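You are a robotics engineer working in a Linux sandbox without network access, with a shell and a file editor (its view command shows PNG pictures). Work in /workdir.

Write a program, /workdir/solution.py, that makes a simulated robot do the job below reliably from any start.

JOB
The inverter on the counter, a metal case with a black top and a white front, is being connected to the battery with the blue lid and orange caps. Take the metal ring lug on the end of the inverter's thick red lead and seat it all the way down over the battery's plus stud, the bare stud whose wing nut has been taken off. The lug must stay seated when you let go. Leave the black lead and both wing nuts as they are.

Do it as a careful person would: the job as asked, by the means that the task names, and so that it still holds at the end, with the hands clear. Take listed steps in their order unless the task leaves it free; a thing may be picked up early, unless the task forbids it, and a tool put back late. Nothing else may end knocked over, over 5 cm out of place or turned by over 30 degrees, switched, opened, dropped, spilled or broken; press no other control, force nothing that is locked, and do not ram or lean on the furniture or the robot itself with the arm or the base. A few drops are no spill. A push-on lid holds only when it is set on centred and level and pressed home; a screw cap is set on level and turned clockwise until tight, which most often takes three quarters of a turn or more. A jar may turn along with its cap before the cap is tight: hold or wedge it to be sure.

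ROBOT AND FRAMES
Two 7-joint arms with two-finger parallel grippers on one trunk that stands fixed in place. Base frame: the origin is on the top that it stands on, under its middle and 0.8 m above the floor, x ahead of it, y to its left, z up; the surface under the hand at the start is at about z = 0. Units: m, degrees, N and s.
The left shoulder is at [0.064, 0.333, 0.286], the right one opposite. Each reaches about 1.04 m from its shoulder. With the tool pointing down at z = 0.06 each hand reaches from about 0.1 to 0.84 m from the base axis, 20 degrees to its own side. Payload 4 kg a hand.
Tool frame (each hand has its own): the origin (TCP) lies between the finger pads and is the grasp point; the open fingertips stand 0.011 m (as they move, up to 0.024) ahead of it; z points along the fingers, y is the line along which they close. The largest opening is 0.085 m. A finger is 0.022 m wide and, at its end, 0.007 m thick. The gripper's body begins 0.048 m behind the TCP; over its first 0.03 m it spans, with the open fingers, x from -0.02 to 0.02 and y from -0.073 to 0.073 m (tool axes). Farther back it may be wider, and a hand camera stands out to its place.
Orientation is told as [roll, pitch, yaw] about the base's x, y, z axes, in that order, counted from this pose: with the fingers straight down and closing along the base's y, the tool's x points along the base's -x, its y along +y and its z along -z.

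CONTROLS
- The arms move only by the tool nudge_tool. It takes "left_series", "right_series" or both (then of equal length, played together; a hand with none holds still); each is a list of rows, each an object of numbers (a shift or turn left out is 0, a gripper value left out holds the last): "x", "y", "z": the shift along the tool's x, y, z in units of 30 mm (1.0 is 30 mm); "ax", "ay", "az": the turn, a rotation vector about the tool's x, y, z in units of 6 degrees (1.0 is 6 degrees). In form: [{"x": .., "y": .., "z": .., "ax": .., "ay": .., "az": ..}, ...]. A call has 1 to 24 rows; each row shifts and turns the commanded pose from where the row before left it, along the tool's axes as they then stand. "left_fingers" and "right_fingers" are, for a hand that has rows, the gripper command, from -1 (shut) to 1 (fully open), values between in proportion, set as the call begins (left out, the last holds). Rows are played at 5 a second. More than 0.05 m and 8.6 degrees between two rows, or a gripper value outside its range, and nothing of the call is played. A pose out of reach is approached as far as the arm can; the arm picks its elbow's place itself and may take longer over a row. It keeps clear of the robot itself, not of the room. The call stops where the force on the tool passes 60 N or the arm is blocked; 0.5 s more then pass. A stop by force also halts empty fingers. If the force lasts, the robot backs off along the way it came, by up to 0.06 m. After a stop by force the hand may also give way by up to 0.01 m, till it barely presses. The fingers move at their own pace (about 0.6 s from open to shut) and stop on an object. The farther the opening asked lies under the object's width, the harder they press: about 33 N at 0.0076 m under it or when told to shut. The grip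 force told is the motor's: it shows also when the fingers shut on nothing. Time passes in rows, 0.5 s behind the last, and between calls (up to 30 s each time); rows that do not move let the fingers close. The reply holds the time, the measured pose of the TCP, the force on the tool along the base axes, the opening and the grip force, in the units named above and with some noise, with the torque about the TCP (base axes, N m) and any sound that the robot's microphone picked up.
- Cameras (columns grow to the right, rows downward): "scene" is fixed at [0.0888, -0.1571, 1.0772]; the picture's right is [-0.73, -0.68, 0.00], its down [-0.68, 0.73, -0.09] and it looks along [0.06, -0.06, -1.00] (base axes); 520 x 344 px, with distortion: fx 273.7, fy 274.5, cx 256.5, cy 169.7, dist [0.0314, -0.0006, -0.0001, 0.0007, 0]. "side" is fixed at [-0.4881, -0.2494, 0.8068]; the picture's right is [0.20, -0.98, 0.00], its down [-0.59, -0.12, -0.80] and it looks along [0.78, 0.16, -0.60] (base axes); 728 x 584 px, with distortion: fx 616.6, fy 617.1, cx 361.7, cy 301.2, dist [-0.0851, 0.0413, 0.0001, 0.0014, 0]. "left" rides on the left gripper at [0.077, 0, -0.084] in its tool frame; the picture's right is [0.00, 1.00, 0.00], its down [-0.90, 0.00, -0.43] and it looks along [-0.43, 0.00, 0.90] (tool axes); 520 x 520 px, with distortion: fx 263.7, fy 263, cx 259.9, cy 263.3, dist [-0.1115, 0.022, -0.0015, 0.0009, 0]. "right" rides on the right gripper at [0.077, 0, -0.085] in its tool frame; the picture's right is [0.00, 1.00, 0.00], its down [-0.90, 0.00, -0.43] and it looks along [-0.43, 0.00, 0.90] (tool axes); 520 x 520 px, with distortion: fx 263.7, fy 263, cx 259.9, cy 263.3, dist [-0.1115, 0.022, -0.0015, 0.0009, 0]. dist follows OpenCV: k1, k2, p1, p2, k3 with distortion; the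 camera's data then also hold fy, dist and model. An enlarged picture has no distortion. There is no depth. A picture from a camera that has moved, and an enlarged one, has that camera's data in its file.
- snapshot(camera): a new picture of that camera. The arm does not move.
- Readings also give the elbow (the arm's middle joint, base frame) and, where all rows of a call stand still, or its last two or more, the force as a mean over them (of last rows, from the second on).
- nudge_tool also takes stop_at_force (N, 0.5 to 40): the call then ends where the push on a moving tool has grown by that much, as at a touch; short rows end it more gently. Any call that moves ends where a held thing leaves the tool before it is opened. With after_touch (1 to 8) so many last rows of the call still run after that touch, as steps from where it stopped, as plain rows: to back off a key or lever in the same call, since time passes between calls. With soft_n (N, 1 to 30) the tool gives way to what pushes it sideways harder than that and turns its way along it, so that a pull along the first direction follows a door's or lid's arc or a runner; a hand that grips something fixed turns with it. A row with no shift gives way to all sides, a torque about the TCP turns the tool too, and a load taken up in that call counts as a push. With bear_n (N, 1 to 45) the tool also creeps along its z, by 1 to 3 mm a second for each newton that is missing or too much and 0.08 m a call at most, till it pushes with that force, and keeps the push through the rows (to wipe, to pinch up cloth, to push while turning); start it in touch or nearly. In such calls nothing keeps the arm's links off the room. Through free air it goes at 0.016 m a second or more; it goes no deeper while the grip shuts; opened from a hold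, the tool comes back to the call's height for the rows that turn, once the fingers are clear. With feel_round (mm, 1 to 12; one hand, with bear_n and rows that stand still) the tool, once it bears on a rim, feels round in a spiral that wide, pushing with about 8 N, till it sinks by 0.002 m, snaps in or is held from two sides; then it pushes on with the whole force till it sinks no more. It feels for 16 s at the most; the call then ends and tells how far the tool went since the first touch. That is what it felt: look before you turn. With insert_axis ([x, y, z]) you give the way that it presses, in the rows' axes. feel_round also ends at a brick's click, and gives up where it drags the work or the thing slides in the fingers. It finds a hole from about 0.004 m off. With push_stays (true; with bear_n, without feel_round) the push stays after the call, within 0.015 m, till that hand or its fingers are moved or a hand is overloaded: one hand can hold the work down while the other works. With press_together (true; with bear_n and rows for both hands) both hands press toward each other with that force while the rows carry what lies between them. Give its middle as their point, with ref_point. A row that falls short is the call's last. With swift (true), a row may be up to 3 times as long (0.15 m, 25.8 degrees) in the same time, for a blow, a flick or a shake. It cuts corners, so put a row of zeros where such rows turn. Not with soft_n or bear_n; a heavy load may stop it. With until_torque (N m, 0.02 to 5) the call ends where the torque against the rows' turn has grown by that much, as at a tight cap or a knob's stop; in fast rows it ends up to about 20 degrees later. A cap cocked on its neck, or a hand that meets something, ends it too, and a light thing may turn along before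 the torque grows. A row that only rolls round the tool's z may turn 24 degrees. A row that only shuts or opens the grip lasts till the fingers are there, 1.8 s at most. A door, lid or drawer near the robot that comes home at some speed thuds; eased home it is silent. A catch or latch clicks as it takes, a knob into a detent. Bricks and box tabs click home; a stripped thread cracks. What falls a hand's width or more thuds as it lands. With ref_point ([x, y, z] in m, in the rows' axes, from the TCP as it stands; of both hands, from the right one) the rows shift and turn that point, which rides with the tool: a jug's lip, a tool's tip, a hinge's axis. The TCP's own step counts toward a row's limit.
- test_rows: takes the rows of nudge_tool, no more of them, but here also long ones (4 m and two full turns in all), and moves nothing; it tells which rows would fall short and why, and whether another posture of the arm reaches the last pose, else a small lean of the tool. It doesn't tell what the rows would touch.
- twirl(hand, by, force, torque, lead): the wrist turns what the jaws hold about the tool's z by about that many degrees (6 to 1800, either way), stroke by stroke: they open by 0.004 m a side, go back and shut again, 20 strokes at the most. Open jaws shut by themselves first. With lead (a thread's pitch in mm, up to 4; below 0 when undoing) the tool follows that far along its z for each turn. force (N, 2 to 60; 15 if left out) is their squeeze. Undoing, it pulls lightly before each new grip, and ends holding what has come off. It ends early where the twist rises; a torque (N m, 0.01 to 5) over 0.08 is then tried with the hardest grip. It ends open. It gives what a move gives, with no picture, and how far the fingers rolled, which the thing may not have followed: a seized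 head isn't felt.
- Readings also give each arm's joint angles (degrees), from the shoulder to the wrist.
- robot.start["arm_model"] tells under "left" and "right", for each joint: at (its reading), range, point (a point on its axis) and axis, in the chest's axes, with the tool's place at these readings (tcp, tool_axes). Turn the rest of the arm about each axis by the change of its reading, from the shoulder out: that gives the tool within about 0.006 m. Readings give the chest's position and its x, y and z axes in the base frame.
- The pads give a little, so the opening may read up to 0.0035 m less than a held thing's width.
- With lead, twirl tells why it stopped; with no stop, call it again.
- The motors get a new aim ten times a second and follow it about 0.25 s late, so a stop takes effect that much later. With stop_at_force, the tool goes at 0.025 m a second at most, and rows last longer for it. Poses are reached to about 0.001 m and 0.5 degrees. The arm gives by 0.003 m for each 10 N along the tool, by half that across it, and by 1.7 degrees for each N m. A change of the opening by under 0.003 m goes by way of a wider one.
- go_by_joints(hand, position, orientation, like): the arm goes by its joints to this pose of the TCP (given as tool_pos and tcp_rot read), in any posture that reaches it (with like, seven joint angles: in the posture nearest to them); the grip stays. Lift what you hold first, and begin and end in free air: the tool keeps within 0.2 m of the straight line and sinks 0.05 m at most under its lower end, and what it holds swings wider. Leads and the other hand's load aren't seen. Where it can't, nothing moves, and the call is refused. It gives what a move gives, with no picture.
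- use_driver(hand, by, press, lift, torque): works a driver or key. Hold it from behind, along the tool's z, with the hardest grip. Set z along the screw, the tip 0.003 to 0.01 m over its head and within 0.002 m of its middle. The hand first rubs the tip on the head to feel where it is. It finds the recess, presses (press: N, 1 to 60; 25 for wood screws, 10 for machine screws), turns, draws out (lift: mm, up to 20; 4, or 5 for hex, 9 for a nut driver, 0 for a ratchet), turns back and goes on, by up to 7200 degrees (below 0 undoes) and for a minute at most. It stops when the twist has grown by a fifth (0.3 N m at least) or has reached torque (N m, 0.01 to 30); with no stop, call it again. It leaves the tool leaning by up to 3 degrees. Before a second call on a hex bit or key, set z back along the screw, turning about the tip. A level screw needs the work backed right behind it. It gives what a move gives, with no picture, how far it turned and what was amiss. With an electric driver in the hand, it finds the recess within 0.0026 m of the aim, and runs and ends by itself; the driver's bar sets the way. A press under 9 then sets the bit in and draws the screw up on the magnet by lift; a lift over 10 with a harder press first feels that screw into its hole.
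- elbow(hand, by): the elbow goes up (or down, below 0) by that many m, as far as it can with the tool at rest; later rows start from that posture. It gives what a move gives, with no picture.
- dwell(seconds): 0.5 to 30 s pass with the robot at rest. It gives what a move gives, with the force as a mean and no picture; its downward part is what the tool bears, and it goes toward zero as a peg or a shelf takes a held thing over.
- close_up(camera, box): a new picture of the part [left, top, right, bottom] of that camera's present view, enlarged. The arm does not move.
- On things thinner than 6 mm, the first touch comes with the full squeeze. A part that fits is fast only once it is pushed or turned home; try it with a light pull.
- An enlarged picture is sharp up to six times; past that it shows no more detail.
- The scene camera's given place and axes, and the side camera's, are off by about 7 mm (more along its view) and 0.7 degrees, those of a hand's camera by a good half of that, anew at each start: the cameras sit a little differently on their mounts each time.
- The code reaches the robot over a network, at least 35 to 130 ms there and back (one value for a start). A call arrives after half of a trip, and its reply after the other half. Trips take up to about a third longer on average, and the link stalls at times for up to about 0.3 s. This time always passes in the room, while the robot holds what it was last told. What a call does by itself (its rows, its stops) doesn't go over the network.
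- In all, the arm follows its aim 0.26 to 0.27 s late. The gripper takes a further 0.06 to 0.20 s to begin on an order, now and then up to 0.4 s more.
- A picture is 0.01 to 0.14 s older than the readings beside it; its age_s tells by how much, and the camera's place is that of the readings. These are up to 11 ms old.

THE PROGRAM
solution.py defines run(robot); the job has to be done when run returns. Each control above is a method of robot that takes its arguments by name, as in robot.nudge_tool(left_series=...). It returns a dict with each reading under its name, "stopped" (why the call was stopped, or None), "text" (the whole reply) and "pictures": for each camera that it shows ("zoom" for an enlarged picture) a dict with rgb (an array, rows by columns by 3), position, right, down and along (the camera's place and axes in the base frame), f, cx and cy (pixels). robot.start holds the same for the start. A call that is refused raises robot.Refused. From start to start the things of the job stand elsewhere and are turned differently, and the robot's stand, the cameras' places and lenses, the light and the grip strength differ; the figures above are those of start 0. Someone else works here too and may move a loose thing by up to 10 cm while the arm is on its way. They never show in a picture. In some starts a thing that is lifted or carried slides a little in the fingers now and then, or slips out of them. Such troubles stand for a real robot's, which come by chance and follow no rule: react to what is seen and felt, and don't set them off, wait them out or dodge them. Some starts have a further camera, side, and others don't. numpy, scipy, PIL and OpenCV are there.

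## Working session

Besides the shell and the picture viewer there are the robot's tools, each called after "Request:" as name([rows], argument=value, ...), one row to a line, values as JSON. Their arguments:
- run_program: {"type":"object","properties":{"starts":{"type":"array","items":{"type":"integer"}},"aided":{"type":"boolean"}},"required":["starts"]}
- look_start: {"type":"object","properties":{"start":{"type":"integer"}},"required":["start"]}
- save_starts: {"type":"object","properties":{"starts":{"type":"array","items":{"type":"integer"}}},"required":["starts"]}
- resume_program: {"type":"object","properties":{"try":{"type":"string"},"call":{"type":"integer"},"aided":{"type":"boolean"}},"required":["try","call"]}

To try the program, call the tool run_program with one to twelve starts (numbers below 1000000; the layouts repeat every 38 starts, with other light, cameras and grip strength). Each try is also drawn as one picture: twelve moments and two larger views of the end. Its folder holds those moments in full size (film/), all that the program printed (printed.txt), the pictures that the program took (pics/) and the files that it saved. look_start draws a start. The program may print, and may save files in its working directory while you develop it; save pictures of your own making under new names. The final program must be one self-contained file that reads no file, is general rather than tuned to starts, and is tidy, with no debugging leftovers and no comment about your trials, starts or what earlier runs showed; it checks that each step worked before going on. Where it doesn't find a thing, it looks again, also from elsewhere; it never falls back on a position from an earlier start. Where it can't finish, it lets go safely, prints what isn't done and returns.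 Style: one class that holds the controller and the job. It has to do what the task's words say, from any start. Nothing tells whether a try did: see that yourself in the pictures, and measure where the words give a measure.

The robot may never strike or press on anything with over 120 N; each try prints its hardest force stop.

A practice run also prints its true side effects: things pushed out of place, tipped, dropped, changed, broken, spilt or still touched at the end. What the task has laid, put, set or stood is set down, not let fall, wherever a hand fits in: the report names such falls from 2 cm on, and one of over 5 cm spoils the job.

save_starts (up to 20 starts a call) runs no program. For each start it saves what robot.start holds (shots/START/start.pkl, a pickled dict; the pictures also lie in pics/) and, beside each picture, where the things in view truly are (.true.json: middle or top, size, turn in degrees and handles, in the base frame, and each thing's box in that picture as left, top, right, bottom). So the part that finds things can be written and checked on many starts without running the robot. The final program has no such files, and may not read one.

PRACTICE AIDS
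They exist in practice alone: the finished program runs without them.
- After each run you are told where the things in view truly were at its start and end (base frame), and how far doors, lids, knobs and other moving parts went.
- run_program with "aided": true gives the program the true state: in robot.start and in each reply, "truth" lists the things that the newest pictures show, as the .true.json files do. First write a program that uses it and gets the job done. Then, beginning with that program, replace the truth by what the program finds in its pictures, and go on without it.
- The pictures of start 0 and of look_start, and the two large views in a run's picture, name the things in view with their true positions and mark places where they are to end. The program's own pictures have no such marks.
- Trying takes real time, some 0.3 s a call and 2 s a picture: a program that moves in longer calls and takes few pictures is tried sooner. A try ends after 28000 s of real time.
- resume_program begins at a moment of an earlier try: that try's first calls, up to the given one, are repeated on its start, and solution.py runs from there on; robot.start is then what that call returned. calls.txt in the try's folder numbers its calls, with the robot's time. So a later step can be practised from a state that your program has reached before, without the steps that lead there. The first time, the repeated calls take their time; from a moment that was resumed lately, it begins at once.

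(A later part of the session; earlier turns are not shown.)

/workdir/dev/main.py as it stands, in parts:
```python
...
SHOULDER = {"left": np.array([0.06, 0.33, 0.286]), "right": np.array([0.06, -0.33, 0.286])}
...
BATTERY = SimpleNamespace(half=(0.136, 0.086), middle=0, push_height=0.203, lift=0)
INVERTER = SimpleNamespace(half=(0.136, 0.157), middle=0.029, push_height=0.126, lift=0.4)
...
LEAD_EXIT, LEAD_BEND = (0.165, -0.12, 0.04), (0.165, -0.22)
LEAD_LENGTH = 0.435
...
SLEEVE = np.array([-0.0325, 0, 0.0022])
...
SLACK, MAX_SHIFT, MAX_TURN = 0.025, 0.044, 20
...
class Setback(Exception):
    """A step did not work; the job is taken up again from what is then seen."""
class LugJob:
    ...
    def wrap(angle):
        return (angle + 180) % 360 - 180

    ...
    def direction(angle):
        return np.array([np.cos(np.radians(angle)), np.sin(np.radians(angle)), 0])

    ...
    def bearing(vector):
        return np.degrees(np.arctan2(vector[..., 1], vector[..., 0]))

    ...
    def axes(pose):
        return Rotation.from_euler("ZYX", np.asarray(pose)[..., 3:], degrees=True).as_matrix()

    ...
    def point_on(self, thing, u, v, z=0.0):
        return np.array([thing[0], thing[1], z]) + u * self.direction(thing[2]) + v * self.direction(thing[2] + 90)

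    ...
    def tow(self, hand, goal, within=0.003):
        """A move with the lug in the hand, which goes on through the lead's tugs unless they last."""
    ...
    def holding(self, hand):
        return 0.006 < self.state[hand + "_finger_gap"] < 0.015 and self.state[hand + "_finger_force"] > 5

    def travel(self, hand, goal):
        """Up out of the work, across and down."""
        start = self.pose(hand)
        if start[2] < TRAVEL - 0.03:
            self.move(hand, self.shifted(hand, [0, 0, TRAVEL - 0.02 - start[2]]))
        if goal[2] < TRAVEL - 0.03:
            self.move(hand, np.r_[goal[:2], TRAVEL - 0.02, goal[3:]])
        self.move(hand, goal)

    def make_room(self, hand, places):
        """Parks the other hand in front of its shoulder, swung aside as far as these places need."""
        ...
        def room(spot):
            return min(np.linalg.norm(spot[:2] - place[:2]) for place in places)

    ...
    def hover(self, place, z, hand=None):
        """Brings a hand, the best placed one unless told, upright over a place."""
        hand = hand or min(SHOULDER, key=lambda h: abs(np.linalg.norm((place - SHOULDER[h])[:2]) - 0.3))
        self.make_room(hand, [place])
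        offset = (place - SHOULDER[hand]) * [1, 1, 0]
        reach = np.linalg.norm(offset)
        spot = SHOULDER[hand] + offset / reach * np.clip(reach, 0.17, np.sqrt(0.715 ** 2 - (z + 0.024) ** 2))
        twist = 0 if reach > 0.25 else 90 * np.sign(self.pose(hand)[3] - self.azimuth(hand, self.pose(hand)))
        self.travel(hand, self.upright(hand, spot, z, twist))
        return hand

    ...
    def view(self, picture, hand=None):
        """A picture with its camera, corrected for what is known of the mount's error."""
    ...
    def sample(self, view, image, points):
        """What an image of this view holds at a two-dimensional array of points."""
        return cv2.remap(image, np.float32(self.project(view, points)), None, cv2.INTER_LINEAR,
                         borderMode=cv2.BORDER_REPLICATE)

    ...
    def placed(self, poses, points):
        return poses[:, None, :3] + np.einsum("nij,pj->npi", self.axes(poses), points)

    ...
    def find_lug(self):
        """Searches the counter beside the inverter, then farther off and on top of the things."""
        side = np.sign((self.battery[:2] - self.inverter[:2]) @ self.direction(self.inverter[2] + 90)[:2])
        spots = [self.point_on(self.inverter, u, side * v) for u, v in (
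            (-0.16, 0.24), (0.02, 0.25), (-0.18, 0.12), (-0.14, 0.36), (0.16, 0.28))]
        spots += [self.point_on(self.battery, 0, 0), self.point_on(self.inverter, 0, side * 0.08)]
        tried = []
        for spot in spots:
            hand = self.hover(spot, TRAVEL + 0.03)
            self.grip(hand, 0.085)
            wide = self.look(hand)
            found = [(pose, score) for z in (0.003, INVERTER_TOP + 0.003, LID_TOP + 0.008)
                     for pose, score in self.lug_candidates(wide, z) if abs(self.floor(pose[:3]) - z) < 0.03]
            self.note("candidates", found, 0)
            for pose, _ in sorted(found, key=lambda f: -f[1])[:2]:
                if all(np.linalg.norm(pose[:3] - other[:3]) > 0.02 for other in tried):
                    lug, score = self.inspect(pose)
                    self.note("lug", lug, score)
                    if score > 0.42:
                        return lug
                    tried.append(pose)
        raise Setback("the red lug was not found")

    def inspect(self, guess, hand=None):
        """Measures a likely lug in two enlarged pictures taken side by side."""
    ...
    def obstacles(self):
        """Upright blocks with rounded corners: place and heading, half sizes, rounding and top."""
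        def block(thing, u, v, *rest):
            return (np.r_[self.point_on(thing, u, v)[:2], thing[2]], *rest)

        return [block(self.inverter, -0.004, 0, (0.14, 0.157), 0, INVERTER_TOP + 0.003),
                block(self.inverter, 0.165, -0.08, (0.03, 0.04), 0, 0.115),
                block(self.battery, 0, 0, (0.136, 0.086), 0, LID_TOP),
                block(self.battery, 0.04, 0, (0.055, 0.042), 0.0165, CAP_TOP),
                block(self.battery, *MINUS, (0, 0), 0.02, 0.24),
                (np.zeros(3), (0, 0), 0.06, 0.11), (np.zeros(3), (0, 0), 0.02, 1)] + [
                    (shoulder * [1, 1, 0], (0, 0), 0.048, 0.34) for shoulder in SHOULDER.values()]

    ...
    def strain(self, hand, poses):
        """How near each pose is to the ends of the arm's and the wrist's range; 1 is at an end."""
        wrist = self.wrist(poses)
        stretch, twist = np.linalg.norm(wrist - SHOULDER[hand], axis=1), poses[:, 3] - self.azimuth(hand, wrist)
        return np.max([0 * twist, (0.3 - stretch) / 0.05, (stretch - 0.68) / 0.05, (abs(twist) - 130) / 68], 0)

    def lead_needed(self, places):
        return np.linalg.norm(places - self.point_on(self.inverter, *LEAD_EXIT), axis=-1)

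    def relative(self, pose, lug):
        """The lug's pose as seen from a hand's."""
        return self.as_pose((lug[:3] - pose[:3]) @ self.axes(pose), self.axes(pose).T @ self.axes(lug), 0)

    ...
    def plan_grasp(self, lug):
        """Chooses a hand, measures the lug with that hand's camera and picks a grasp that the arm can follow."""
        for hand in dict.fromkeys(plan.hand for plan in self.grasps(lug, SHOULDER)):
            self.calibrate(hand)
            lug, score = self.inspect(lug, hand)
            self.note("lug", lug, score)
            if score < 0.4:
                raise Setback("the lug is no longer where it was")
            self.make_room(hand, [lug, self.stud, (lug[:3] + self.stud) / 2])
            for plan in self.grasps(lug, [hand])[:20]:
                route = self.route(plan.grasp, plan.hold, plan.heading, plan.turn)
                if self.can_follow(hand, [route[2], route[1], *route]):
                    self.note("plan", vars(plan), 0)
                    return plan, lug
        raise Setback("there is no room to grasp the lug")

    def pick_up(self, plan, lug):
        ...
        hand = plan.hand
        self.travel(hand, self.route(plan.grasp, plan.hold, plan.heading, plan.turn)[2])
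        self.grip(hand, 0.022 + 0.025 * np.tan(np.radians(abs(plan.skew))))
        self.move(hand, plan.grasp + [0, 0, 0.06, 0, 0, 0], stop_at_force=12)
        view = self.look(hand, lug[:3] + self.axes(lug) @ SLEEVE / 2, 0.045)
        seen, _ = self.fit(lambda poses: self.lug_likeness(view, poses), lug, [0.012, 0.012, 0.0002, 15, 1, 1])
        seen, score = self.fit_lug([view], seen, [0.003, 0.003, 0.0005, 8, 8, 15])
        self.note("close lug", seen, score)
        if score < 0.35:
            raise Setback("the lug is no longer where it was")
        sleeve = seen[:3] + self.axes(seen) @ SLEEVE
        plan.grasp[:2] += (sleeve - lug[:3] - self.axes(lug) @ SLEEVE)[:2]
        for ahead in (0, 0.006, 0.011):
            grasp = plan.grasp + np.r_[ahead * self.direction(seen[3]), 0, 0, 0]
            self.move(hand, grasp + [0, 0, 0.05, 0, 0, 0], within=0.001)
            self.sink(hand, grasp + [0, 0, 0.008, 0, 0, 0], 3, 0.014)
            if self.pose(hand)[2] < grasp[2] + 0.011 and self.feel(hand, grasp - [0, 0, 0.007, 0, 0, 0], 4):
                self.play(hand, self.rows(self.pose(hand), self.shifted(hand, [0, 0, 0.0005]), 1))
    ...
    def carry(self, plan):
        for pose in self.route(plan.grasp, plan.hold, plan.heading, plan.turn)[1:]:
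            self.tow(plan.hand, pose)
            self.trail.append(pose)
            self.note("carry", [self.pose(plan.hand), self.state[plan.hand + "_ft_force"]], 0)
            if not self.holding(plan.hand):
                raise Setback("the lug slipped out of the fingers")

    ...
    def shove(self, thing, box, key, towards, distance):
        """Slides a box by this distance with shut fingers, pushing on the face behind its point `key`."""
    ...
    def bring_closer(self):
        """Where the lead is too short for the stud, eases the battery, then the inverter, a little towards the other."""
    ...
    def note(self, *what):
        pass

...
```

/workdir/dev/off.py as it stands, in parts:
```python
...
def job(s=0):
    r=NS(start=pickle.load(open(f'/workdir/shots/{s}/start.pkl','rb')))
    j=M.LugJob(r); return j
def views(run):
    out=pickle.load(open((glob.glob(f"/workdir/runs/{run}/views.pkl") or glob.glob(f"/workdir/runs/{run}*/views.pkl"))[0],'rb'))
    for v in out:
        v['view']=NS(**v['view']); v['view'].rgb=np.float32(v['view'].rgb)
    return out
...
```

```bash
cd /workdir; sed -n 720,1000p dev/main.py; cat dev/mk.sh; cat dev/wrap.py; cat dev/an.py
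```

```text
        pose = self.pose(hand)
        guess = self.as_pose(pose[:3] + self.axes(pose) @ hold[:3], self.axes(pose) @ self.axes(hold), 0)
        view = self.look(hand, guess[:3], 0.03)
        width = 0.012 if hold[0] < 0 else 1

        def moved(changes):
            poses = guess + changes
            poses[:, :3] = guess[:3] + self.axes(guess) @ SLEEVE + np.einsum(
                "nij,nj->ni", self.axes(poses), changes[:, :3] - SLEEVE)
            return poses

        def score(changes, probes):
            poses = moved(changes)
            doubt = np.log1p((changes / [0.004, 0.002, 0.002, 4, 12, 12]) ** 2).sum(1)
            if place is not None:
                doubt = doubt / 3 + (((poses[:, :3] - place) / within) ** 2).sum(1)
            return self.ring_outline(view, poses, probes, width) - 0.015 * doubt

        for spread in ([0.005, 0.002, 0.003, 1, 10, 20], [0.012, 0.003, 0.006, 1, 40, 45]):
            change, _ = self.fit(lambda changes: score(changes, (0.0006, 0.0015)), np.zeros(6), spread)
            change, best = self.fit(lambda changes: score(changes, (0.00015, 0.0004)), change,
                                    [0.003, 0.002, 0.003, 1, 6, 10])
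            self.note("held", moved(change[None])[0], np.r_[best, change[:3] * 1000, change[3:]])
            if best > 0.42:
                return self.relative(pose, moved(change[None])[0])
        if otherwise is None:
            raise Setback("the ring is not seen in the hand")
        return otherwise

    def hooked(self, hand, heading):
        """Tells by a light pull to the side whether the stud is in the ring."""
        pose = self.pose(hand)
        met = self.feel(hand, self.shifted(hand, 0.006 * self.direction(heading + 90)), 4, 0.001)
        self.note("hooked", [met, self.pose(hand) - pose], 0)
        self.play(hand, self.rows(self.pose(hand), pose, 0.002))
        return met

    def ring_at(self, plan, height, lean=(3, 0), aside=0):
        """The hand's pose with the ring round the stud's axis at this height, leaning more if the arm needs it."""
        lug = np.r_[np.r_[self.stud[:2], height + RING_THICKNESS] + aside, plan.heading + plan.turn, lean]
        extra = np.arange(-16, 17, 2)
        poses = np.array([self.holding_pose(lug + [0, 0, 0, 0, pitch, 0], plan.hold, self.pose(plan.hand)[3])
                          for pitch in extra])
        return poses[np.argmin(np.maximum(self.strain(plan.hand, poses), 0.85) + 0.025 * abs(extra))]

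    def bear(self, hand, force, **options):
        down = self.tool_axes(self.pose(hand)).T @ [0, 0, -1]
        self.play(hand, [{}] * 14, bear_n=force, insert_axis=down.tolist(), **options)

    def thread(self, plan):
        """Lowers the ring over the stud, feeling round for it where the ring lands on its tip."""
        hand, heading = plan.hand, plan.heading + plan.turn
        plan.hold = self.held_lug(hand, plan.hold)
        self.tow(hand, self.ring_at(plan, STUD_TOP + 0.012, aside=-0.05 * self.direction(heading)))
        stud = self.spot_stud(self.look(hand, self.stud, 0.025), self.stud, 0.012, True)
        if np.linalg.norm(stud - self.stud) > 0.0015:
            self.stud = stud
        self.trail.append(self.ring_at(plan, STUD_TOP + 0.012))
        self.tow(hand, self.trail[-1], 0.0015)
        self.note("over", [self.pose(hand) - self.trail[-1], self.state[hand + "_ft_force"]], 0)

        def depth():
            return self.ring_at(plan, STUD_TOP)[2] - self.pose(hand)[2]

        for tries in range(5):
            plan.hold = self.held_lug(hand, plan.hold)
            self.move(hand, self.ring_at(plan, STUD_TOP + 0.008), step=0.004, within=0.0015)
            met = self.sink(hand, self.ring_at(plan, STUD_TOP - 0.011), 3.5)
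            self.note("down", [met, self.pose(hand) - self.ring_at(plan, STUD_TOP), self.state[hand + "_ft_force"]], 0)
            if met and depth() < 0.005:
                if tries:
                    self.bear(hand, 6, feel_round=3)
                    self.note("felt", [self.state["text"][:0], self.state["stopped"], self.pose(hand) - self.ring_at(plan, STUD_TOP)], 0)
                else:
                    plan.hold = self.held_lug(hand, plan.hold, self.stud + [0, 0, RING_THICKNESS], (1, 1, 0.0004))
            if depth() > 0.005 and (self.snapped or self.hooked(hand, heading)):
                self.threaded = True
                return
            self.move(hand, self.shifted(hand, [0, 0, max(depth(), 0) + 0.006]), step=0.004)
        raise Setback("the ring did not go over the stud")

    def snap_on(self, plan):
        """Pushes the ring down on the post, rocking it till it snaps home, and tries it with a light pull."""
        hand = plan.hand
        for lean in ((3, 0), (9, 0), (5, 8), (5, -8), (-3, 0)):
            if not self.snapped:
                self.play(hand, self.rows(self.pose(hand), self.ring_at(plan, POST_TOP + 0.003, lean), 0.003) + [{}])
                plan.hold = self.held_lug(hand, plan.hold, self.stud, (0.001, 0.001, 1), plan.hold)
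                self.play(hand, self.rows(self.pose(hand), self.ring_at(plan, POST_TOP + 0.003, lean), 0.003) + [{}])
                self.bear(hand, 12)
                self.note("pushed", [lean, self.pose(hand) - self.ring_at(plan, POST_TOP, lean), self.state[hand + "_ft_force"], self.snapped], 0)
        for _ in range(14):
            lacking = self.state[hand + "_ft_force"][2] + 5
            if self.snapped and lacking > 0:
                rise = np.clip(0.0003 * lacking, 0.0012, 0.004)
                self.play(hand, self.rows(self.pose(hand), self.shifted(hand, [0, 0, rise]), 0.001) + [{}] * 2)
        self.note("pulled", [plan.heading + plan.turn, self.state[hand + "_ft_force"], self.snapped], 0)
        return self.snapped

    def stays_alone(self, plan):
        """Opens the fingers a little; should the ring then pop off the post, they take the lug again."""
        hand = plan.hand
        self.play(hand, self.rows(self.pose(hand), self.shifted(hand, [0, 0, -0.003]), 0.001))
        self.grip(hand, 0.02)
        self.play(hand, [{}] * 8)
        if not self.snapped:
            plan.hold = plan.first_hold
            self.play(hand, self.rows(self.pose(hand), self.ring_at(plan, POST_TOP), 0.002) + [{}])
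            self.grip(hand, 0)
            self.note("regrasped", [self.pose(hand), self.state[hand + "_finger_gap"]], 0)
        return self.snapped

    def swivel(self, plan, turn):
        """Turns the threaded lug about the stud, and tells whether the arm and the lead allow it."""
        hand = plan.hand
        for step in np.linspace(plan.turn, turn, int(abs(turn - plan.turn) / 7) + 2)[1:]:
            before, plan.turn = plan.turn, step
            goal = self.ring_at(plan, POST_TOP + 0.003)
            if self.strain(hand, goal[None])[0] > 1 or self.clearance(goal[None])[0] < 0.004 \
                    or self.play(hand, self.rows(self.pose(hand), goal, 0.003) + [{}]) \
                    or abs(self.state[hand + "_ft_torque"][2]) > 0.8:
                self.note("no swivel", [step, self.strain(hand, goal[None]), self.clearance(goal[None]), self.state[hand + "_ft_torque"]], 0)
                plan.turn = before
                return False
        return True

    def fasten(self, plan):
        """Presses the ring home and lets go. Till it holds, the lug is turned, first away from the battery."""
        hand, first = plan.hand, plan.turn
        outward = np.sign(self.wrap(self.battery[2] + 45 - plan.heading - first))
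        held = self.snap_on(plan) and self.stays_alone(plan)
        for side in (outward, -outward):
            for step in range(1, 8):
                if held or not self.holding(hand) or not self.swivel(plan, first + side * step * 20):
                    break
                held = self.snap_on(plan) and self.stays_alone(plan)
        if not held:
            self.bear(hand, 4)
            self.grip(hand, 0.016)
        self.grip(hand, 0.035)
        self.play(hand, self.rows(self.pose(hand), self.shifted(hand, [0, 0, 0.04]), 0.004))

    def lug_on_stud(self, hand):
        """The pose of a lug whose ring is on the stud, seen from two sides, or None."""
        self.grip(hand, 0.06)
        views = []
        for twist in (-45, 45):
            self.travel(hand, self.upright(hand, self.stud, TRAVEL - 0.01, twist))
            views.append(self.look(hand, self.stud - [0, 0, 0.012], 0.055))
        middle = np.r_[self.stud[:2], POST_TOP + 0.009, 0, 0, 0]
        lug, _ = self.fit(lambda poses: np.mean([self.lug_likeness(view, poses) for view in views], 0),
                          middle, [0.001, 0.001, 0.007, 180, 30, 1])
        lug, score = self.fit_lug(views, np.r_[middle[:3], lug[3], 0, 0], [0.002, 0.002, 0.008, 12, 35, 35])
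        self.note("on stud", lug, score)
        return lug if score > 0.34 else None

    def press_home(self, hand, heading):
        """Presses the ring down with a fingertip on either side of the stud; tells whether it lay under them."""
        above = self.upright(hand, self.stud, STUD_TOP + FINGERTIP + 0.015, 0)
        above[3] += (heading - above[3] + 90) % 180 - 90
        self.travel(hand, above)
        self.grip(hand, 0.0115)
        self.sink(hand, above - [0, 0, 0.021, 0, 0, 0], 8, 0.004)
        self.feel(hand, np.r_[above[:2], POST_TOP + FINGERTIP - 0.004, above[3:]], 20, 0.001)
        height = self.pose(hand)[2] - FINGERTIP - POST_TOP
        self.note("pressed", [height, self.pose(hand) - above, self.state[hand + "_ft_force"], self.snapped], 0)
        self.play(hand, self.rows(self.pose(hand), self.shifted(hand, [0, 0, 0.001]), 0.001))
        self.grip(hand, 0.028)
        self.play(hand, self.rows(self.pose(hand), above, 0.006))
        return height > RING_THICKNESS / 2

    def seat(self, hand):
        """Presses the ring home, on its high side, till it stays flat on the post with the hand away."""
        misses = 0
        for turn in (0, 0, 45, -45, 90, None):
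            lug = self.lug_on_stud(hand)
            if misses > (lug is not None):
                self.threaded = False
                raise Setback("the ring came off the stud")
            normal = np.array([1, 0, 0]) if lug is None else self.axes(lug)[:, 2]
            flat = lug is not None and lug[2] + RING_RADIUS * np.hypot(*normal[:2]) < POST_TOP + 0.0065
            if self.snapped and flat:
                return
            if turn is not None:
                misses = 0 if self.press_home(hand, self.bearing(normal) + 90 + turn) else misses + 1
        raise Setback("the ring does not stay down on the post")

    def shove(self, thing, box, key, towards, distance):
        """Slides a box by this distance with shut fingers, pushing on the face behind its point `key`."""
        angle = thing[2] + 90 * round((self.bearing(towards - key) - thing[2]) / 90)
        way, across = self.direction(angle), self.direction(angle + 90)
        depth, width = box.half[::1 if round((angle - thing[2]) / 90) % 2 == 0 else -1]
        middle = self.point_on(thing, 0, 0, box.push_height)
        place = middle - (depth + 0.04) * way + np.clip((key - middle) @ across, 0.02 - width, width - 0.02) * across
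        starts = {hand: self.upright(hand, place, place[2], 0) for hand in SHOULDER}
        for pose in starts.values():
            pose[3] += (angle - pose[3] + 90) % 180 - 90
        hand = min(starts, key=lambda hand: self.strain(hand, starts[hand][None])[0])
        self.make_room(hand, [place, middle])
        self.travel(hand, starts[hand] + [0, 0, 0.06, 0, 0, 0])
        self.grip(hand, 0)
        self.move(hand, starts[hand], stop_at_force=8)
        if not self.feel(hand, self.shifted(hand, 0.05 * way), 4):
            raise Setback("a thing to be eased closer is no longer where it was")
        touch, stroke = self.pose(hand), way + [0, 0, box.lift]
        for _ in range(24):
            moved, force = (self.pose(hand) - touch)[:3], np.linalg.norm(self.state[hand + "_ft_force"])
            step = min(distance - moved @ way, 0.008 if force < 38 else 0.003)
            self.note("  push", [moved, self.state[hand + "_ft_force"]], 0)
            if step < 0.002 or moved[2] > 0.032 or force > MAX_PUSH \
                    or self.play(hand, self.rows(self.pose(hand), self.shifted(hand, step * stroke), 0.002)):
                break
        self.play(hand, self.rows(self.pose(hand), self.shifted(hand, -0.035 * way), 0.01))

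    def bring_closer(self):
        """Where the lead is too short for the stud, eases the battery, then the inverter, a little towards the other."""
        for name, box, find in (("battery", BATTERY, self.find_battery), ("inverter", INVERTER, self.find_inverter)):
            for _ in range(6):
                before, ends = getattr(self, name), [self.stud, self.point_on(self.inverter, *LEAD_EXIT)]
                distance = min(self.lead_needed(self.stud) + SLACK - LEAD_LENGTH,
                               MAX_SHIFT - np.linalg.norm(self.eased[name][:2]))
                self.note("lacking", [name, self.lead_needed(self.stud), distance, self.eased[name]], 0)
                if distance < 0.006 or abs(self.eased[name][2]) > MAX_TURN:
                    break
                self.shove(before, box, *(ends if name == "battery" else ends[::-1]), distance)
                find()
                after = getattr(self, name)
                self.eased[name] += self.point_on(after, box.middle, 0, self.wrap(after[2] - before[2])) \
                    - self.point_on(before, box.middle, 0)

    def note(self, *what):
        pass

    def let_go(self):
        """Sets a held lug down where it was picked up, and raises the hands out of the work."""
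        for hand in SHOULDER:
            if self.trail and self.holding(hand):
                for pose in self.trail[:0:-1]:
                    self.play(hand, self.rows(self.pose(hand), pose, 0.012))
                self.feel(hand, self.trail[0], 5)
            if self.state[hand + "_finger_force"] > 5:
                self.grip(hand, max(0.022, self.state[hand + "_finger_gap"] + 0.008))
            if self.pose(hand)[2] < TRAVEL - 0.02:
                self.play(hand, self.rows(self.pose(hand), np.r_[self.pose(hand)[:2], TRAVEL, self.pose(hand)[3:]], 0.02))
        self.trail = []

    def attempt(self):
        if not self.threaded:
            self.find_battery()
            if self.inverter is None:
                self.find_inverter()
            self.bring_closer()
            plan, lug = self.plan_grasp(self.find_lug())
            self.hand = plan.hand
            self.pick_up(plan, lug)
            self.carry(plan)
            self.thread(plan)
            self.fasten(plan)
        self.seat(self.hand)

    def run(self):
        for _ in range(ATTEMPTS):
            try:
                self.attempt()
                print("Done: the red lug is seated on the plus stud.")
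                return
            except (Setback, self.robot.Refused) as setback:
                reason = setback
                self.note("SETBACK", str(setback), 0)
                self.let_go()
        print(f"Not done: the red lug is not seated on the plus stud, as {reason}.")


def run(robot):
    LugJob(robot).run()
#!/bin/sh
cd /workdir && cat dev/main.py dev/wrap.py | sed "s/^ATTEMPTS = 5/ATTEMPTS = ${1:-2}/" > solution.py && python3 -c "import ast;ast.parse(open('solution.py').read())"


# ---- development wrapper
import traceback, time, pickle
np.set_printoptions(precision=4, suppress=True, linewidth=220)
class Spy:
    def __init__(s, robot):
        s._r = robot; s.start = robot.start; s.Refused = robot.Refused; s.truth = {}; s.n = 0; s.take(robot.start)
    def take(s, o):
        t = o.get('truth')
        if t:
            for x in (t['things'] if isinstance(t, dict) else t): s.truth[x['name']] = x
    def __getattr__(s, k):
        f = getattr(s._r, k)
        def g(**a):
            o = f(**a); s.n += 1; s.take(o)
            for x in o['text'].split('\n'):
                if x.startswith('heard'): print(f'[{s.n}]', x, file=Dev.log)
            if o.get('stopped') and 'as was asked' not in o['stopped']: print(f'[{s.n}] stopped', o['stopped'][:150], file=Dev.log)
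            return o
        return g
class Dev(LugJob):
    log = None
    def note(s, name, what, score):
        t = s.robot.truth; extra = ''
        l, b = t.get("shut inverter's red lug"), t.get('blue test battery')
        if name == 'battery' and b: extra = f"err {(what[:2]-b['centre'][:2])*1000} {s.wrap(what[2]-b['yaw']):.1f}"
        if name == 'stud' and b: extra = f"err {(what[:2]-s.point_on([*b['centre'][:2],b['yaw']],*PLUS)[:2])*1000}"
        if name == 'plan': what = f"{what['hand']} cost {what['cost']:.1f} gap {what['gap']:.3f} grasp {what['grasp']} flip {what['hold'][0] < 0} skew {what['skew']} turn {what['turn']:.0f}"
        if name in ('lug', 'close lug', 'held', 'on stud') and l:
            c = what[:3] + s.axes(what) @ [-0.0185, 0, 0.0022]
            extra = f"err {np.round((c-l['centre'])*1000,1)} {s.wrap(what[3]-l['yaw']):.1f} tilt {l['tilt']}"
        if name == 'candidates': what = ' '.join(f"{p[:4]}{sc:.2f}" for p, sc in what)
        if name == 'test': what = what.replace('\n', ' ')[:400]
        if isinstance(what, list): what = ' '.join(str(np.round(w, 4) if isinstance(w, (np.ndarray, float)) else w)[:90] for w in what)
        print(f"[{s.robot.n} {s.state['clock']}] {name}: {what} | {np.round(score, 2)} {extra}", file=s.log, flush=True)
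    def look(s, hand, target=None, radius=None):
        v = super().look(hand, target, radius)
        import inspect as I
        d = dict(vars(v)); d['rgb'] = np.uint8(d['rgb'])
        s.views.append(dict(n=s.robot.n, who=I.stack()[1].function, hand=hand, view=d, target=target, pose=s.pose(hand), truth=dict(s.robot.truth),
                            inverter=s.inverter, battery=s.battery, stud=s.stud, joints=s.state[hand+'_joint angles']))
        return v
def run(robot):
    Dev.log = open('log.txt', 'w')
    job = Dev(Spy(robot)); job.views = []
    try:
        job.run()
        l = job.robot.truth.get("shut inverter's red lug")
        job.note('END', f"snapped {job.snapped} {l and (l['centre'], l['yaw'], l['tilt'])}", 0)
    except Exception:
        traceback.print_exc(file=Dev.log); print(traceback.format_exc()[-200:])
    finally:
        pickle.dump(job.views, open('views.pkl', 'wb')); Dev.log.close()
"""an.py run : one or two lines per try"""
import sys,glob,re
for d in sorted(glob.glob(f'/workdir/runs/{sys.argv[1]}*'),key=lambda d:int(d.split('start')[1])):
    out=[]
    for l in open(d+'/log.txt'):
        l=re.sub(r' +',' ',l.strip()).replace('[ ','['); n=l[1:].split()[0].rstrip(']') if l else ''
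        m=re.search(r'plan: (\w)\w+ cost (\S+) gap (\S+) grasp \[(.*?)\] flip (\w)\w+ skew (\S+) turn (\S+)',l)
        if m: g=m[4].split(); out.append(f"PLAN {m[1]} c{m[2]} {'F' if m[5]=='T' else 'N'} sk{m[6]} p{float(g[4]):.0f} r{float(g[5]):.0f} t{m[7]}")
        elif 'SETBACK' in l: out.append(f"{n}:SETBACK "+l.split('SETBACK: ')[1][:70].replace(' | 0',''))
        elif 'END' in l: out.append(f"{n}:END "+l.split('END: ')[1].replace(' | 0',''))
        elif 'heard' in l: out.append(l.split('heard: ')[1])
        elif '] stopped' in l: out.append(f"{n}:stop "+l.split('): ')[-1][:40])
        elif ' held:' in l:
            m=re.search(r'\| \[(\S+) .*err \[(.*?)\] \S+ tilt (\d+)',l)
            if m: out.append(f"h{m[1]}/e{max(abs(float(x)) for x in m[2].split()):.1f}/t{m[3]}")
        elif ' grasped:' in l: out.append('g'+'/'.join(l.split('] ')[-1].split()[:2]))
        elif 'landed:' in l: out.append('L%s/%.0f'%(l.split('landed: ')[1].split()[0],1000*float(l.split('[')[2].split()[2])))
        elif 'down:' in l: out.append('d%.0f'%(1000*float(l.split('[')[2].split()[2])))
        elif 'pushed:' in l:
            m=re.search(r'pushed: \((.*?)\) \[(.*?)\]',l); out.append('p(%s)%.1f'%(m[1].replace(' ',''),1000*float(m[2].split()[2])))
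        elif 'pulled:' in l: out.append('@%.0f%s'%(float(l.split('pulled: ')[1].split()[0]),'HOLD' if 'True' in l else ''))
        elif 'no swivel' in l: out.append('noswivel'+l.split('no swivel:')[1][:-4])
        elif 'lacking:' in l and (float(l.split('lacking: ')[1].split()[1])>0.4): w=l.split('lacking: ')[1]; out.append('K'+w[0]+w[w.index(' '):].replace(' | 0',''))
        elif 'over:' in l: out.append('F['+l.split('[')[-1].split(']')[0]+']')
        elif ' tug:' in l: out.append('T['+l.split('[')[-1].split(']')[0]+']')
        elif 'regrasp' in l: out.append('REGRASP')
        elif 'felt:' in l: out.append('felt%.0f'%(1000*float(l.split('[')[-1].split()[2])))
        elif 'hooked: False' in l: out.append('unhooked')
        elif 'pressed:' in l: out.append('P%.1f'%(1000*float(l.split('pressed: ')[1].split()[0])))
        elif 'on stud' in l: out.append('o'+l.split('| ')[1].split()[0])
        elif re.search(r'\] (close )?lug:',l):
            m=re.search(r'\| (\S+) err \[(.*?)\]',l)
            if m: out.append(f"l{m[1]}/e{max(abs(float(x)) for x in m[2].split()):.0f}")
        elif 'Error' in l or 'File' in l: out.append(l[:120])
        elif 'test:' in l and (not out or out[-1]!='x'): out.append('x')
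    print(d.split('/')[-1],' '.join(out))
```

```bash
cd /workdir; cat /tmp/lay2.py; echo ------; cat dev/off.py; echo -----; cat dev/tab.py; ls shots | head -50 | tr '\n' ' '
```

```text
import sys; sys.path.insert(0,'/workdir/dev')
from off import *
ims=[]
for s in map(int,sys.argv[2:]):
    j,lug,l=setup(s); st=j.robot.start
    v=j.view(st['pictures']['scene'])
    x,y=j.grid(0.30,0.00145); cy=j.inverter[1]-0.29
    P=np.stack([0.27-y,cy-x,0*x+0.005],-1)
    im=j.sample(v,v.rgb,P)
    im=np.ascontiguousarray(np.uint8(np.clip(im*1.2,0,255))[...,::-1])
    px=lambda p:(int((cy-p[1]+0.3)/0.00145),int((0.27-p[0]+0.3)/0.00145))
    for thing,half,r,top in j.obstacles():
        pts=[px(j.point_on(thing,a*(half[0]),b*(half[1]))) for a,b in((1,1),(1,-1),(-1,-1),(-1,1))]
        if half[0]==0: cv2.circle(im,pts[0],int(r/0.00145),(0,255,0),1)
        elif r==0: cv2.polylines(im,[np.array(pts)],True,(0,255,0),1)
    if lug is not None:
        cv2.line(im,px(lug),px(lug[:3]-0.044*j.direction(lug[3])),(255,255,0),1); cv2.circle(im,px(lug),6,(255,255,0),1)
    cv2.putText(im,f"{s} {np.round(lug[:3],3)} {l['yaw']%360:.0f} t{l['tilt']} need {j.lead_needed(j.stud):.3f}" if l else str(s),(3,16),0,0.45,(0,255,255),1); ims.append(im)
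c=int(sys.argv[1])
while len(ims)%c: ims.append(np.zeros_like(ims[0]))
cv2.imwrite('/tmp/m.png',np.vstack([np.hstack(ims[i:i+c]) for i in range(0,len(ims),c)]))
------
import sys,pickle,glob,time,numpy as np,cv2,importlib.util
from types import SimpleNamespace as NS
sys.path.insert(0,'/workdir/dev')
import main as M
np.set_printoptions(precision=4, suppress=True, linewidth=220)
def job(s=0):
    r=NS(start=pickle.load(open(f'/workdir/shots/{s}/start.pkl','rb')))
    j=M.LugJob(r); return j
def views(run):
    out=pickle.load(open((glob.glob(f"/workdir/runs/{run}/views.pkl") or glob.glob(f"/workdir/runs/{run}*/views.pkl"))[0],'rb'))
    for v in out:
        v['view']=NS(**v['view']); v['view'].rgb=np.float32(v['view'].rgb)
    return out
import json
def truth(s):
    out={}
    for f in glob.glob(f'/workdir/shots/{s}/**/*.true.json',recursive=True):
        t=json.load(open(f)); t=t['things'] if isinstance(t,dict) else t
        for x in t: out[x['name']]=x
    return out
def setup(s):
    j=job(s); t=truth(s); b=t['blue test battery']; l=t.get("shut inverter's red lug")
    j.battery=np.r_[b['centre'][:2],b['yaw']]; j.stud=j.point_on(j.battery,*M.PLUS,M.STUD_TOP)
    j.inverter=np.array([0.22,0.011,90.]) if s in (6,8,10,18) else np.array([0.311,0.6 if s in (26,27) else 0.18,0.])
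    lug=None if l is None else np.r_[np.array(l['centre'])+0.0185*j.direction(l['yaw'])-[0,0,0.0022],l['yaw'],0,0]
    return j,lug,l
-----
import sys; sys.path.insert(0,'/workdir/dev')
from off import *
for s in (map(int,sys.argv[1:]) if sys.argv[1:] else range(38)):
    j,lug,l=setup(s)
    if lug is None: print(s,'no lug'); continue
    t=time.process_time(); P=j.grasps(lug,M.SHOULDER); t=time.process_time()-t
    f=lambda p: f"{p.hand[0]} c{p.cost:.1f} gap{p.gap*1000:.0f} {'F' if p.hold[0]<0 else 'N'} sk{p.skew} p{p.grasp[4]:.0f} r{p.grasp[5]:.0f} tw{p.grasp[3]-j.azimuth(p.hand,p.grasp):.0f} turn{p.turn:.0f}"
    alt=[p for p in P if (p.hold[0]<0)!=(P[0].hold[0]<0)]
    print(s,np.round(lug[:3],3),lug[3],'t',l['tilt'],'|',f(P[0]) if P else None,'|',f(alt[0]) if alt and P[0].hold[0]<0 else '', f'{t:.0f}s')
0 1 10 11 12 13 14 15 16 17 18 19 2 20 21 22 23 24 25 26 27 28 29 3 30 31 32 33 34 35 36 37 38 39 4 5 6 7 8 9 
```

```bash
cd /workdir; python3 /tmp/lay2.py 4 24 26 27 28 32 34 36 37 12 20 4 30
```

```text
(no output)
```

View /tmp/m.png

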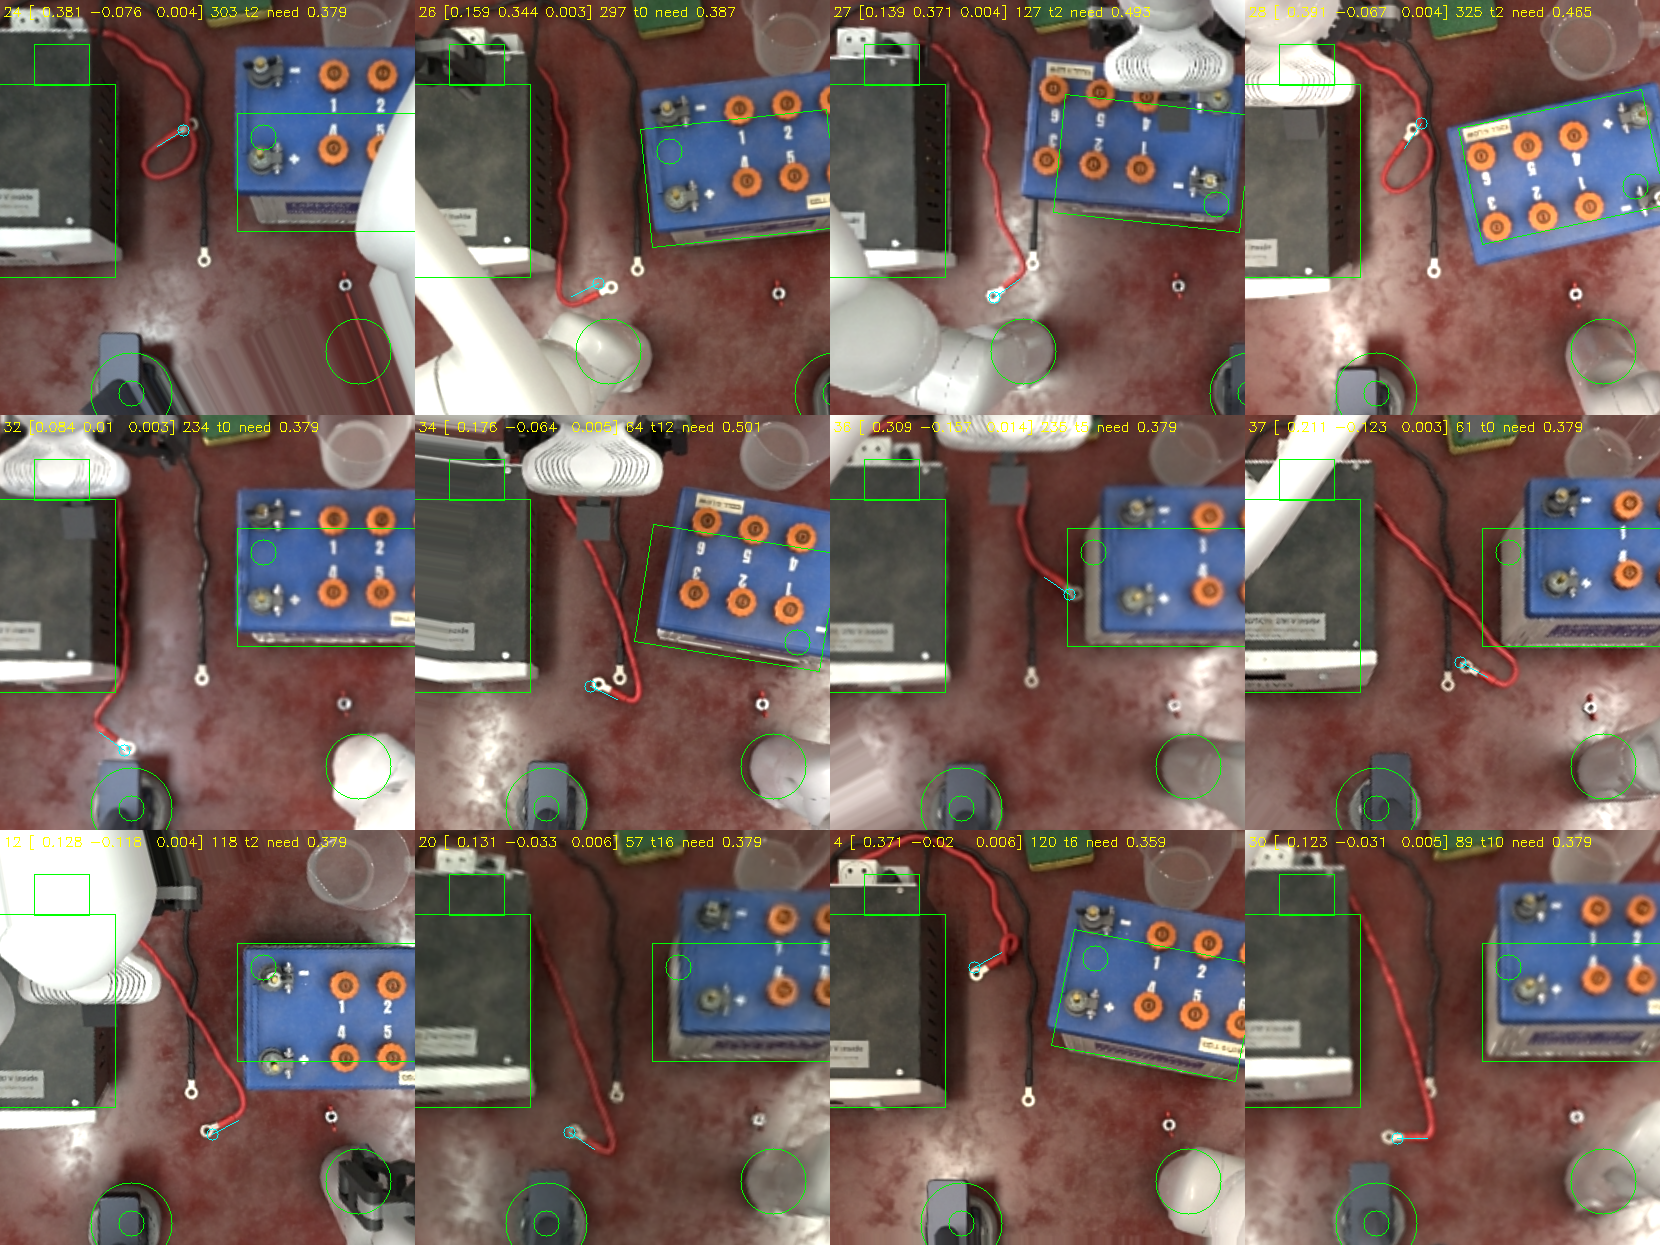

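```bash
cd /workdir; cp dev/main.py dev/main_v5.py; python3 - <<'EOF'
p='dev/main.py'; s=open(p).read()
def rep(a,b,n=1):
    global s
    assert s.count(a)==n,(s.count(a),a)
    s=s.replace(a,b)

# ---- state
rep('''        self.trail = []
        self.threaded = self.snapped = False
''','''        self.trail, self.sounds = [], []
        self.wound, self.sense = 0, 1
        self.threaded = False
''')
rep('''        for sound in re.findall(r"\\b(snap|pop)\\b", reply["text"]):
            self.snapped = sound == "snap"
        return reply
''','''        self.sounds += re.findall(r"\\b(snap|pop)\\b", reply["text"])
        return reply

    @property
    def snapped(self):
        return self.sounds[-1:] == ["snap"]
''')
# ---- free hands
rep('''    def travel(self, hand, goal):''','''    def free_hands(self):
        return [hand for hand in SHOULDER if not self.holding(hand)]

    def travel(self, hand, goal):''')
rep('''        if room(self.pose(idle)) < 0.3 or abs(self.pose(idle)[1] - SHOULDER[idle][1]) > 0.33 or self.pose(idle)[2] < 0.4 \\
                or self.pose(idle)[1] * side < 0.3:
''','''        pose = self.pose(idle)
        if not self.holding(idle) and (room(pose) < 0.3 or pose[2] < 0.4 or not 0.3 < pose[1] * side < 0.66):
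''')
rep('''hand = hand or min(SHOULDER, key=''','''hand = hand or min(self.free_hands(), key=''')
rep('''        hand = min(starts, key=lambda hand: self.strain(hand, starts[hand][None])[0])
''','''        hand = min(self.free_hands(), key=lambda hand: self.strain(hand, starts[hand][None])[0])
''')
# ---- easing
a=s.index('    def bring_closer(self):'); b=s.index('    def note(self')
s=s[:a]+'''    def leeway(self, name):
        """How far the battery or the inverter is still to be eased towards the other for the lead to reach."""
        distance = min(self.lead_needed(self.stud) + SLACK - LEAD_LENGTH, MAX_SHIFT - np.linalg.norm(self.eased[name][:2]))
        return distance if distance > 0.006 and abs(self.eased[name][2]) < MAX_TURN else 0

    def ease(self, name, box, find):
        for _ in range(6):
            self.note("lacking", [name, self.lead_needed(self.stud), self.leeway(name), self.eased[name]], 0)
            if not self.leeway(name):
                return
            before, ends = getattr(self, name), [self.stud, self.point_on(self.inverter, *LEAD_EXIT)]
            self.shove(before, box, *(ends if box is BATTERY else ends[::-1]), self.leeway(name))
            find()
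            after = getattr(self, name)
            self.eased[name] += self.point_on(after, box.middle, 0, self.wrap(after[2] - before[2])) \\
                - self.point_on(before, box.middle, 0)

'''+s[b:]
rep('''            self.bring_closer()
''','''            self.ease("battery", BATTERY, self.find_battery)
''')
rep('''        for pose in self.route(plan.grasp, plan.hold, plan.heading, plan.turn)[1:]:
            self.tow(plan.hand, pose)
''','''        """Lifts the lug towards the stud. The inverter is eased only once the lead is up and cannot get under it."""
        route = self.route(plan.grasp, plan.hold, plan.heading, plan.turn)
        for leg, pose in enumerate(route[1:], 2):
            if leg == len(route) and self.leeway("inverter"):
                self.ease("inverter", INVERTER, self.find_inverter)
                self.make_room(plan.hand, [self.stud])
            self.tow(plan.hand, pose)
''')
# ---- finding
rep('''        tried = []
        for spot in spots:''','''        tried = []
        for spot in spots:''')
rep('''                if all(np.linalg.norm(pose[:3] - other[:3]) > 0.02 for other in tried):
                    lug, score = self.inspect(pose)
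                    self.note("lug", lug, score)
                    if score > 0.42:
                        return lug
                    tried.append(pose)
        raise Setback("the red lug was not found")
''','''                if all(np.linalg.norm(pose[:3] - other[:3]) > 0.02 for other, _, _ in tried):
                    lug, score = self.inspect(pose)
                    self.note("lug", lug, score)
                    if score > 0.42:
                        return lug
                    tried.append((pose, lug, score))
        _, lug, score = max(tried, key=lambda t: t[2], default=(None, None, 0))
        if score < 0.33:
            raise Setback("the red lug was not found")
        return lug

    def winding(self, view, lug):
        """How far the lead has curled from the straight way to the stud, found by following it back from the lug."""
        red, bends = view.rgb[..., 0] - view.rgb[..., 1], np.arange(-60, 61, 10)
        ends, scores = np.r_[lug[:3] + 1.4 * self.axes(lug) @ SLEEVE, lug[3], 0, 0][None], np.zeros(1)
        for _ in range(12):
            ends = (ends[:, None] + np.outer(bends, [0, 0, 0, 1, 0, 0])).reshape(-1, 6)
            ends[:, :3] -= 0.01 * self.axes(ends)[..., 0]
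            left, middle, right = self.sample(view, red, self.placed(ends, np.outer([1, 0, -1], [0, 0.009, 0]))).T
            scores = (scores[:, None] - (bends / 80) ** 2).ravel() + np.tanh((middle - np.maximum(left, right)) / 25)
            best = np.argsort(-scores)[:300]
            ends, scores = ends[best], scores[best]
        outward = self.bearing(ends[0, :3] - self.point_on(self.inverter, *LEAD_EXIT))
        self.trace = ends[0], scores[0]
        return lug[3] - ends[0, 3] + self.wrap(ends[0, 3] - outward) + self.wrap(outward - self.lead_run())
''')
rep('''    def relative(self, pose, lug):''','''    def lead_run(self):
        return self.bearing(self.stud - self.point_on(self.inverter, *LEAD_EXIT))

    def relative(self, pose, lug):''')
rep('''            if score < 0.4:
                raise Setback("the lug is no longer''','''            if score < 0.3:
                raise Setback("the lug is no longer''')
rep('''        if score < 0.35:
            raise Setback("the lug is no longer''','''        if score < 0.28:
            raise Setback("the lug is no longer''')
# ---- obstacles
rep('''                (np.zeros(3), (0, 0), 0.06, 0.11), (np.zeros(3), (0, 0), 0.02, 1)] + [
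''','''                (np.zeros(3), (0, 0), 0.058, 0.045), (np.array([0.005, 0, 0]), (0.06, 0.026), 0, 0.11),
                (np.array([-0.015, 0, 0]), (0, 0), 0.02, 0.2)] + [
''')
open(p,'w').write(s)
EOF
cat > /tmp/tr.py <<'EOF'
import sys,re; sys.path.insert(0,'/workdir/dev')
from off import *
seen={}
for d in sorted(glob.glob('/workdir/runs/0[2-9]*start*'),reverse=True):
    s=int(d.split('start')[1])
    if s in seen or s>37: continue
    try: V=views(d.split('/')[-1])
    except Exception as e: continue
    W=[i for i,v in enumerate(V) if v['who']=='find_lug' and i+1<len(V) and V[i+1]['who']=='inspect']
    if not W: continue
    v=V[W[0]]; j=job(s); j.inverter,j.battery,j.stud=v['inverter'],v['battery'],v['stud']
    l=v['truth'].get("shut inverter's red lug")
    if not l: continue
    lug=np.r_[np.array(l['centre'])+0.0185*j.direction(l['yaw'])-[0,0,0.0022],l['yaw'],0,0]
    w=j.winding(v['view'],lug)
    sl=lug[:3]+j.axes(lug)@M.SLEEVE; b=j.bearing(sl-j.point_on(j.inverter,*M.LEAD_EXIT))
    old=j.wrap(lug[3]-b)+j.wrap(b-j.lead_run())
    seen[s]=(round(w),round(old),round(float(j.trace[1]),1))
print(sorted(seen.items()))
EOF
python3 /tmp/tr.py
```

```text
[(0, (-155, -155, 11.4)), (1, (34, 34, 11.6)), (2, (72, 72, 11.5)), (3, (31, 31, 11.4)), (4, (-111, -111, 11.4)), (5, (-182, -182, 11.6)), (7, (-34, -34, 10.4)), (8, (110, 110, 11.0)), (9, (-149, -149, 11.5)), (10, (38, 38, 11.3)), (11, (-29, -29, 11.8)), (12, (-112, -112, 11.7)), (13, (-114, -114, 11.6)), (14, (9, 9, 11.7)), (15, (37, 37, 11.5)), (16, (-31, -31, 11.8)), (17, (-32, -32, 11.9)), (18, (99, 99, 11.3)), (19, (89, 89, 11.2)), (20, (-175, -175, 10.9)), (21, (91, 91, 11.3)), (22, (-20, -20, 11.9)), (23, (15, 15, 11.3)), (24, (-287, 73, 11.3)), (25, (-184, -184, 11.1)), (29, (-67, -67, 11.9)), (30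, (-142, -142, 11.4)), (31, (-159, -159, 11.3)), (33, (81, 81, 11.4)), (35, (102, 102, 11.3))]
```

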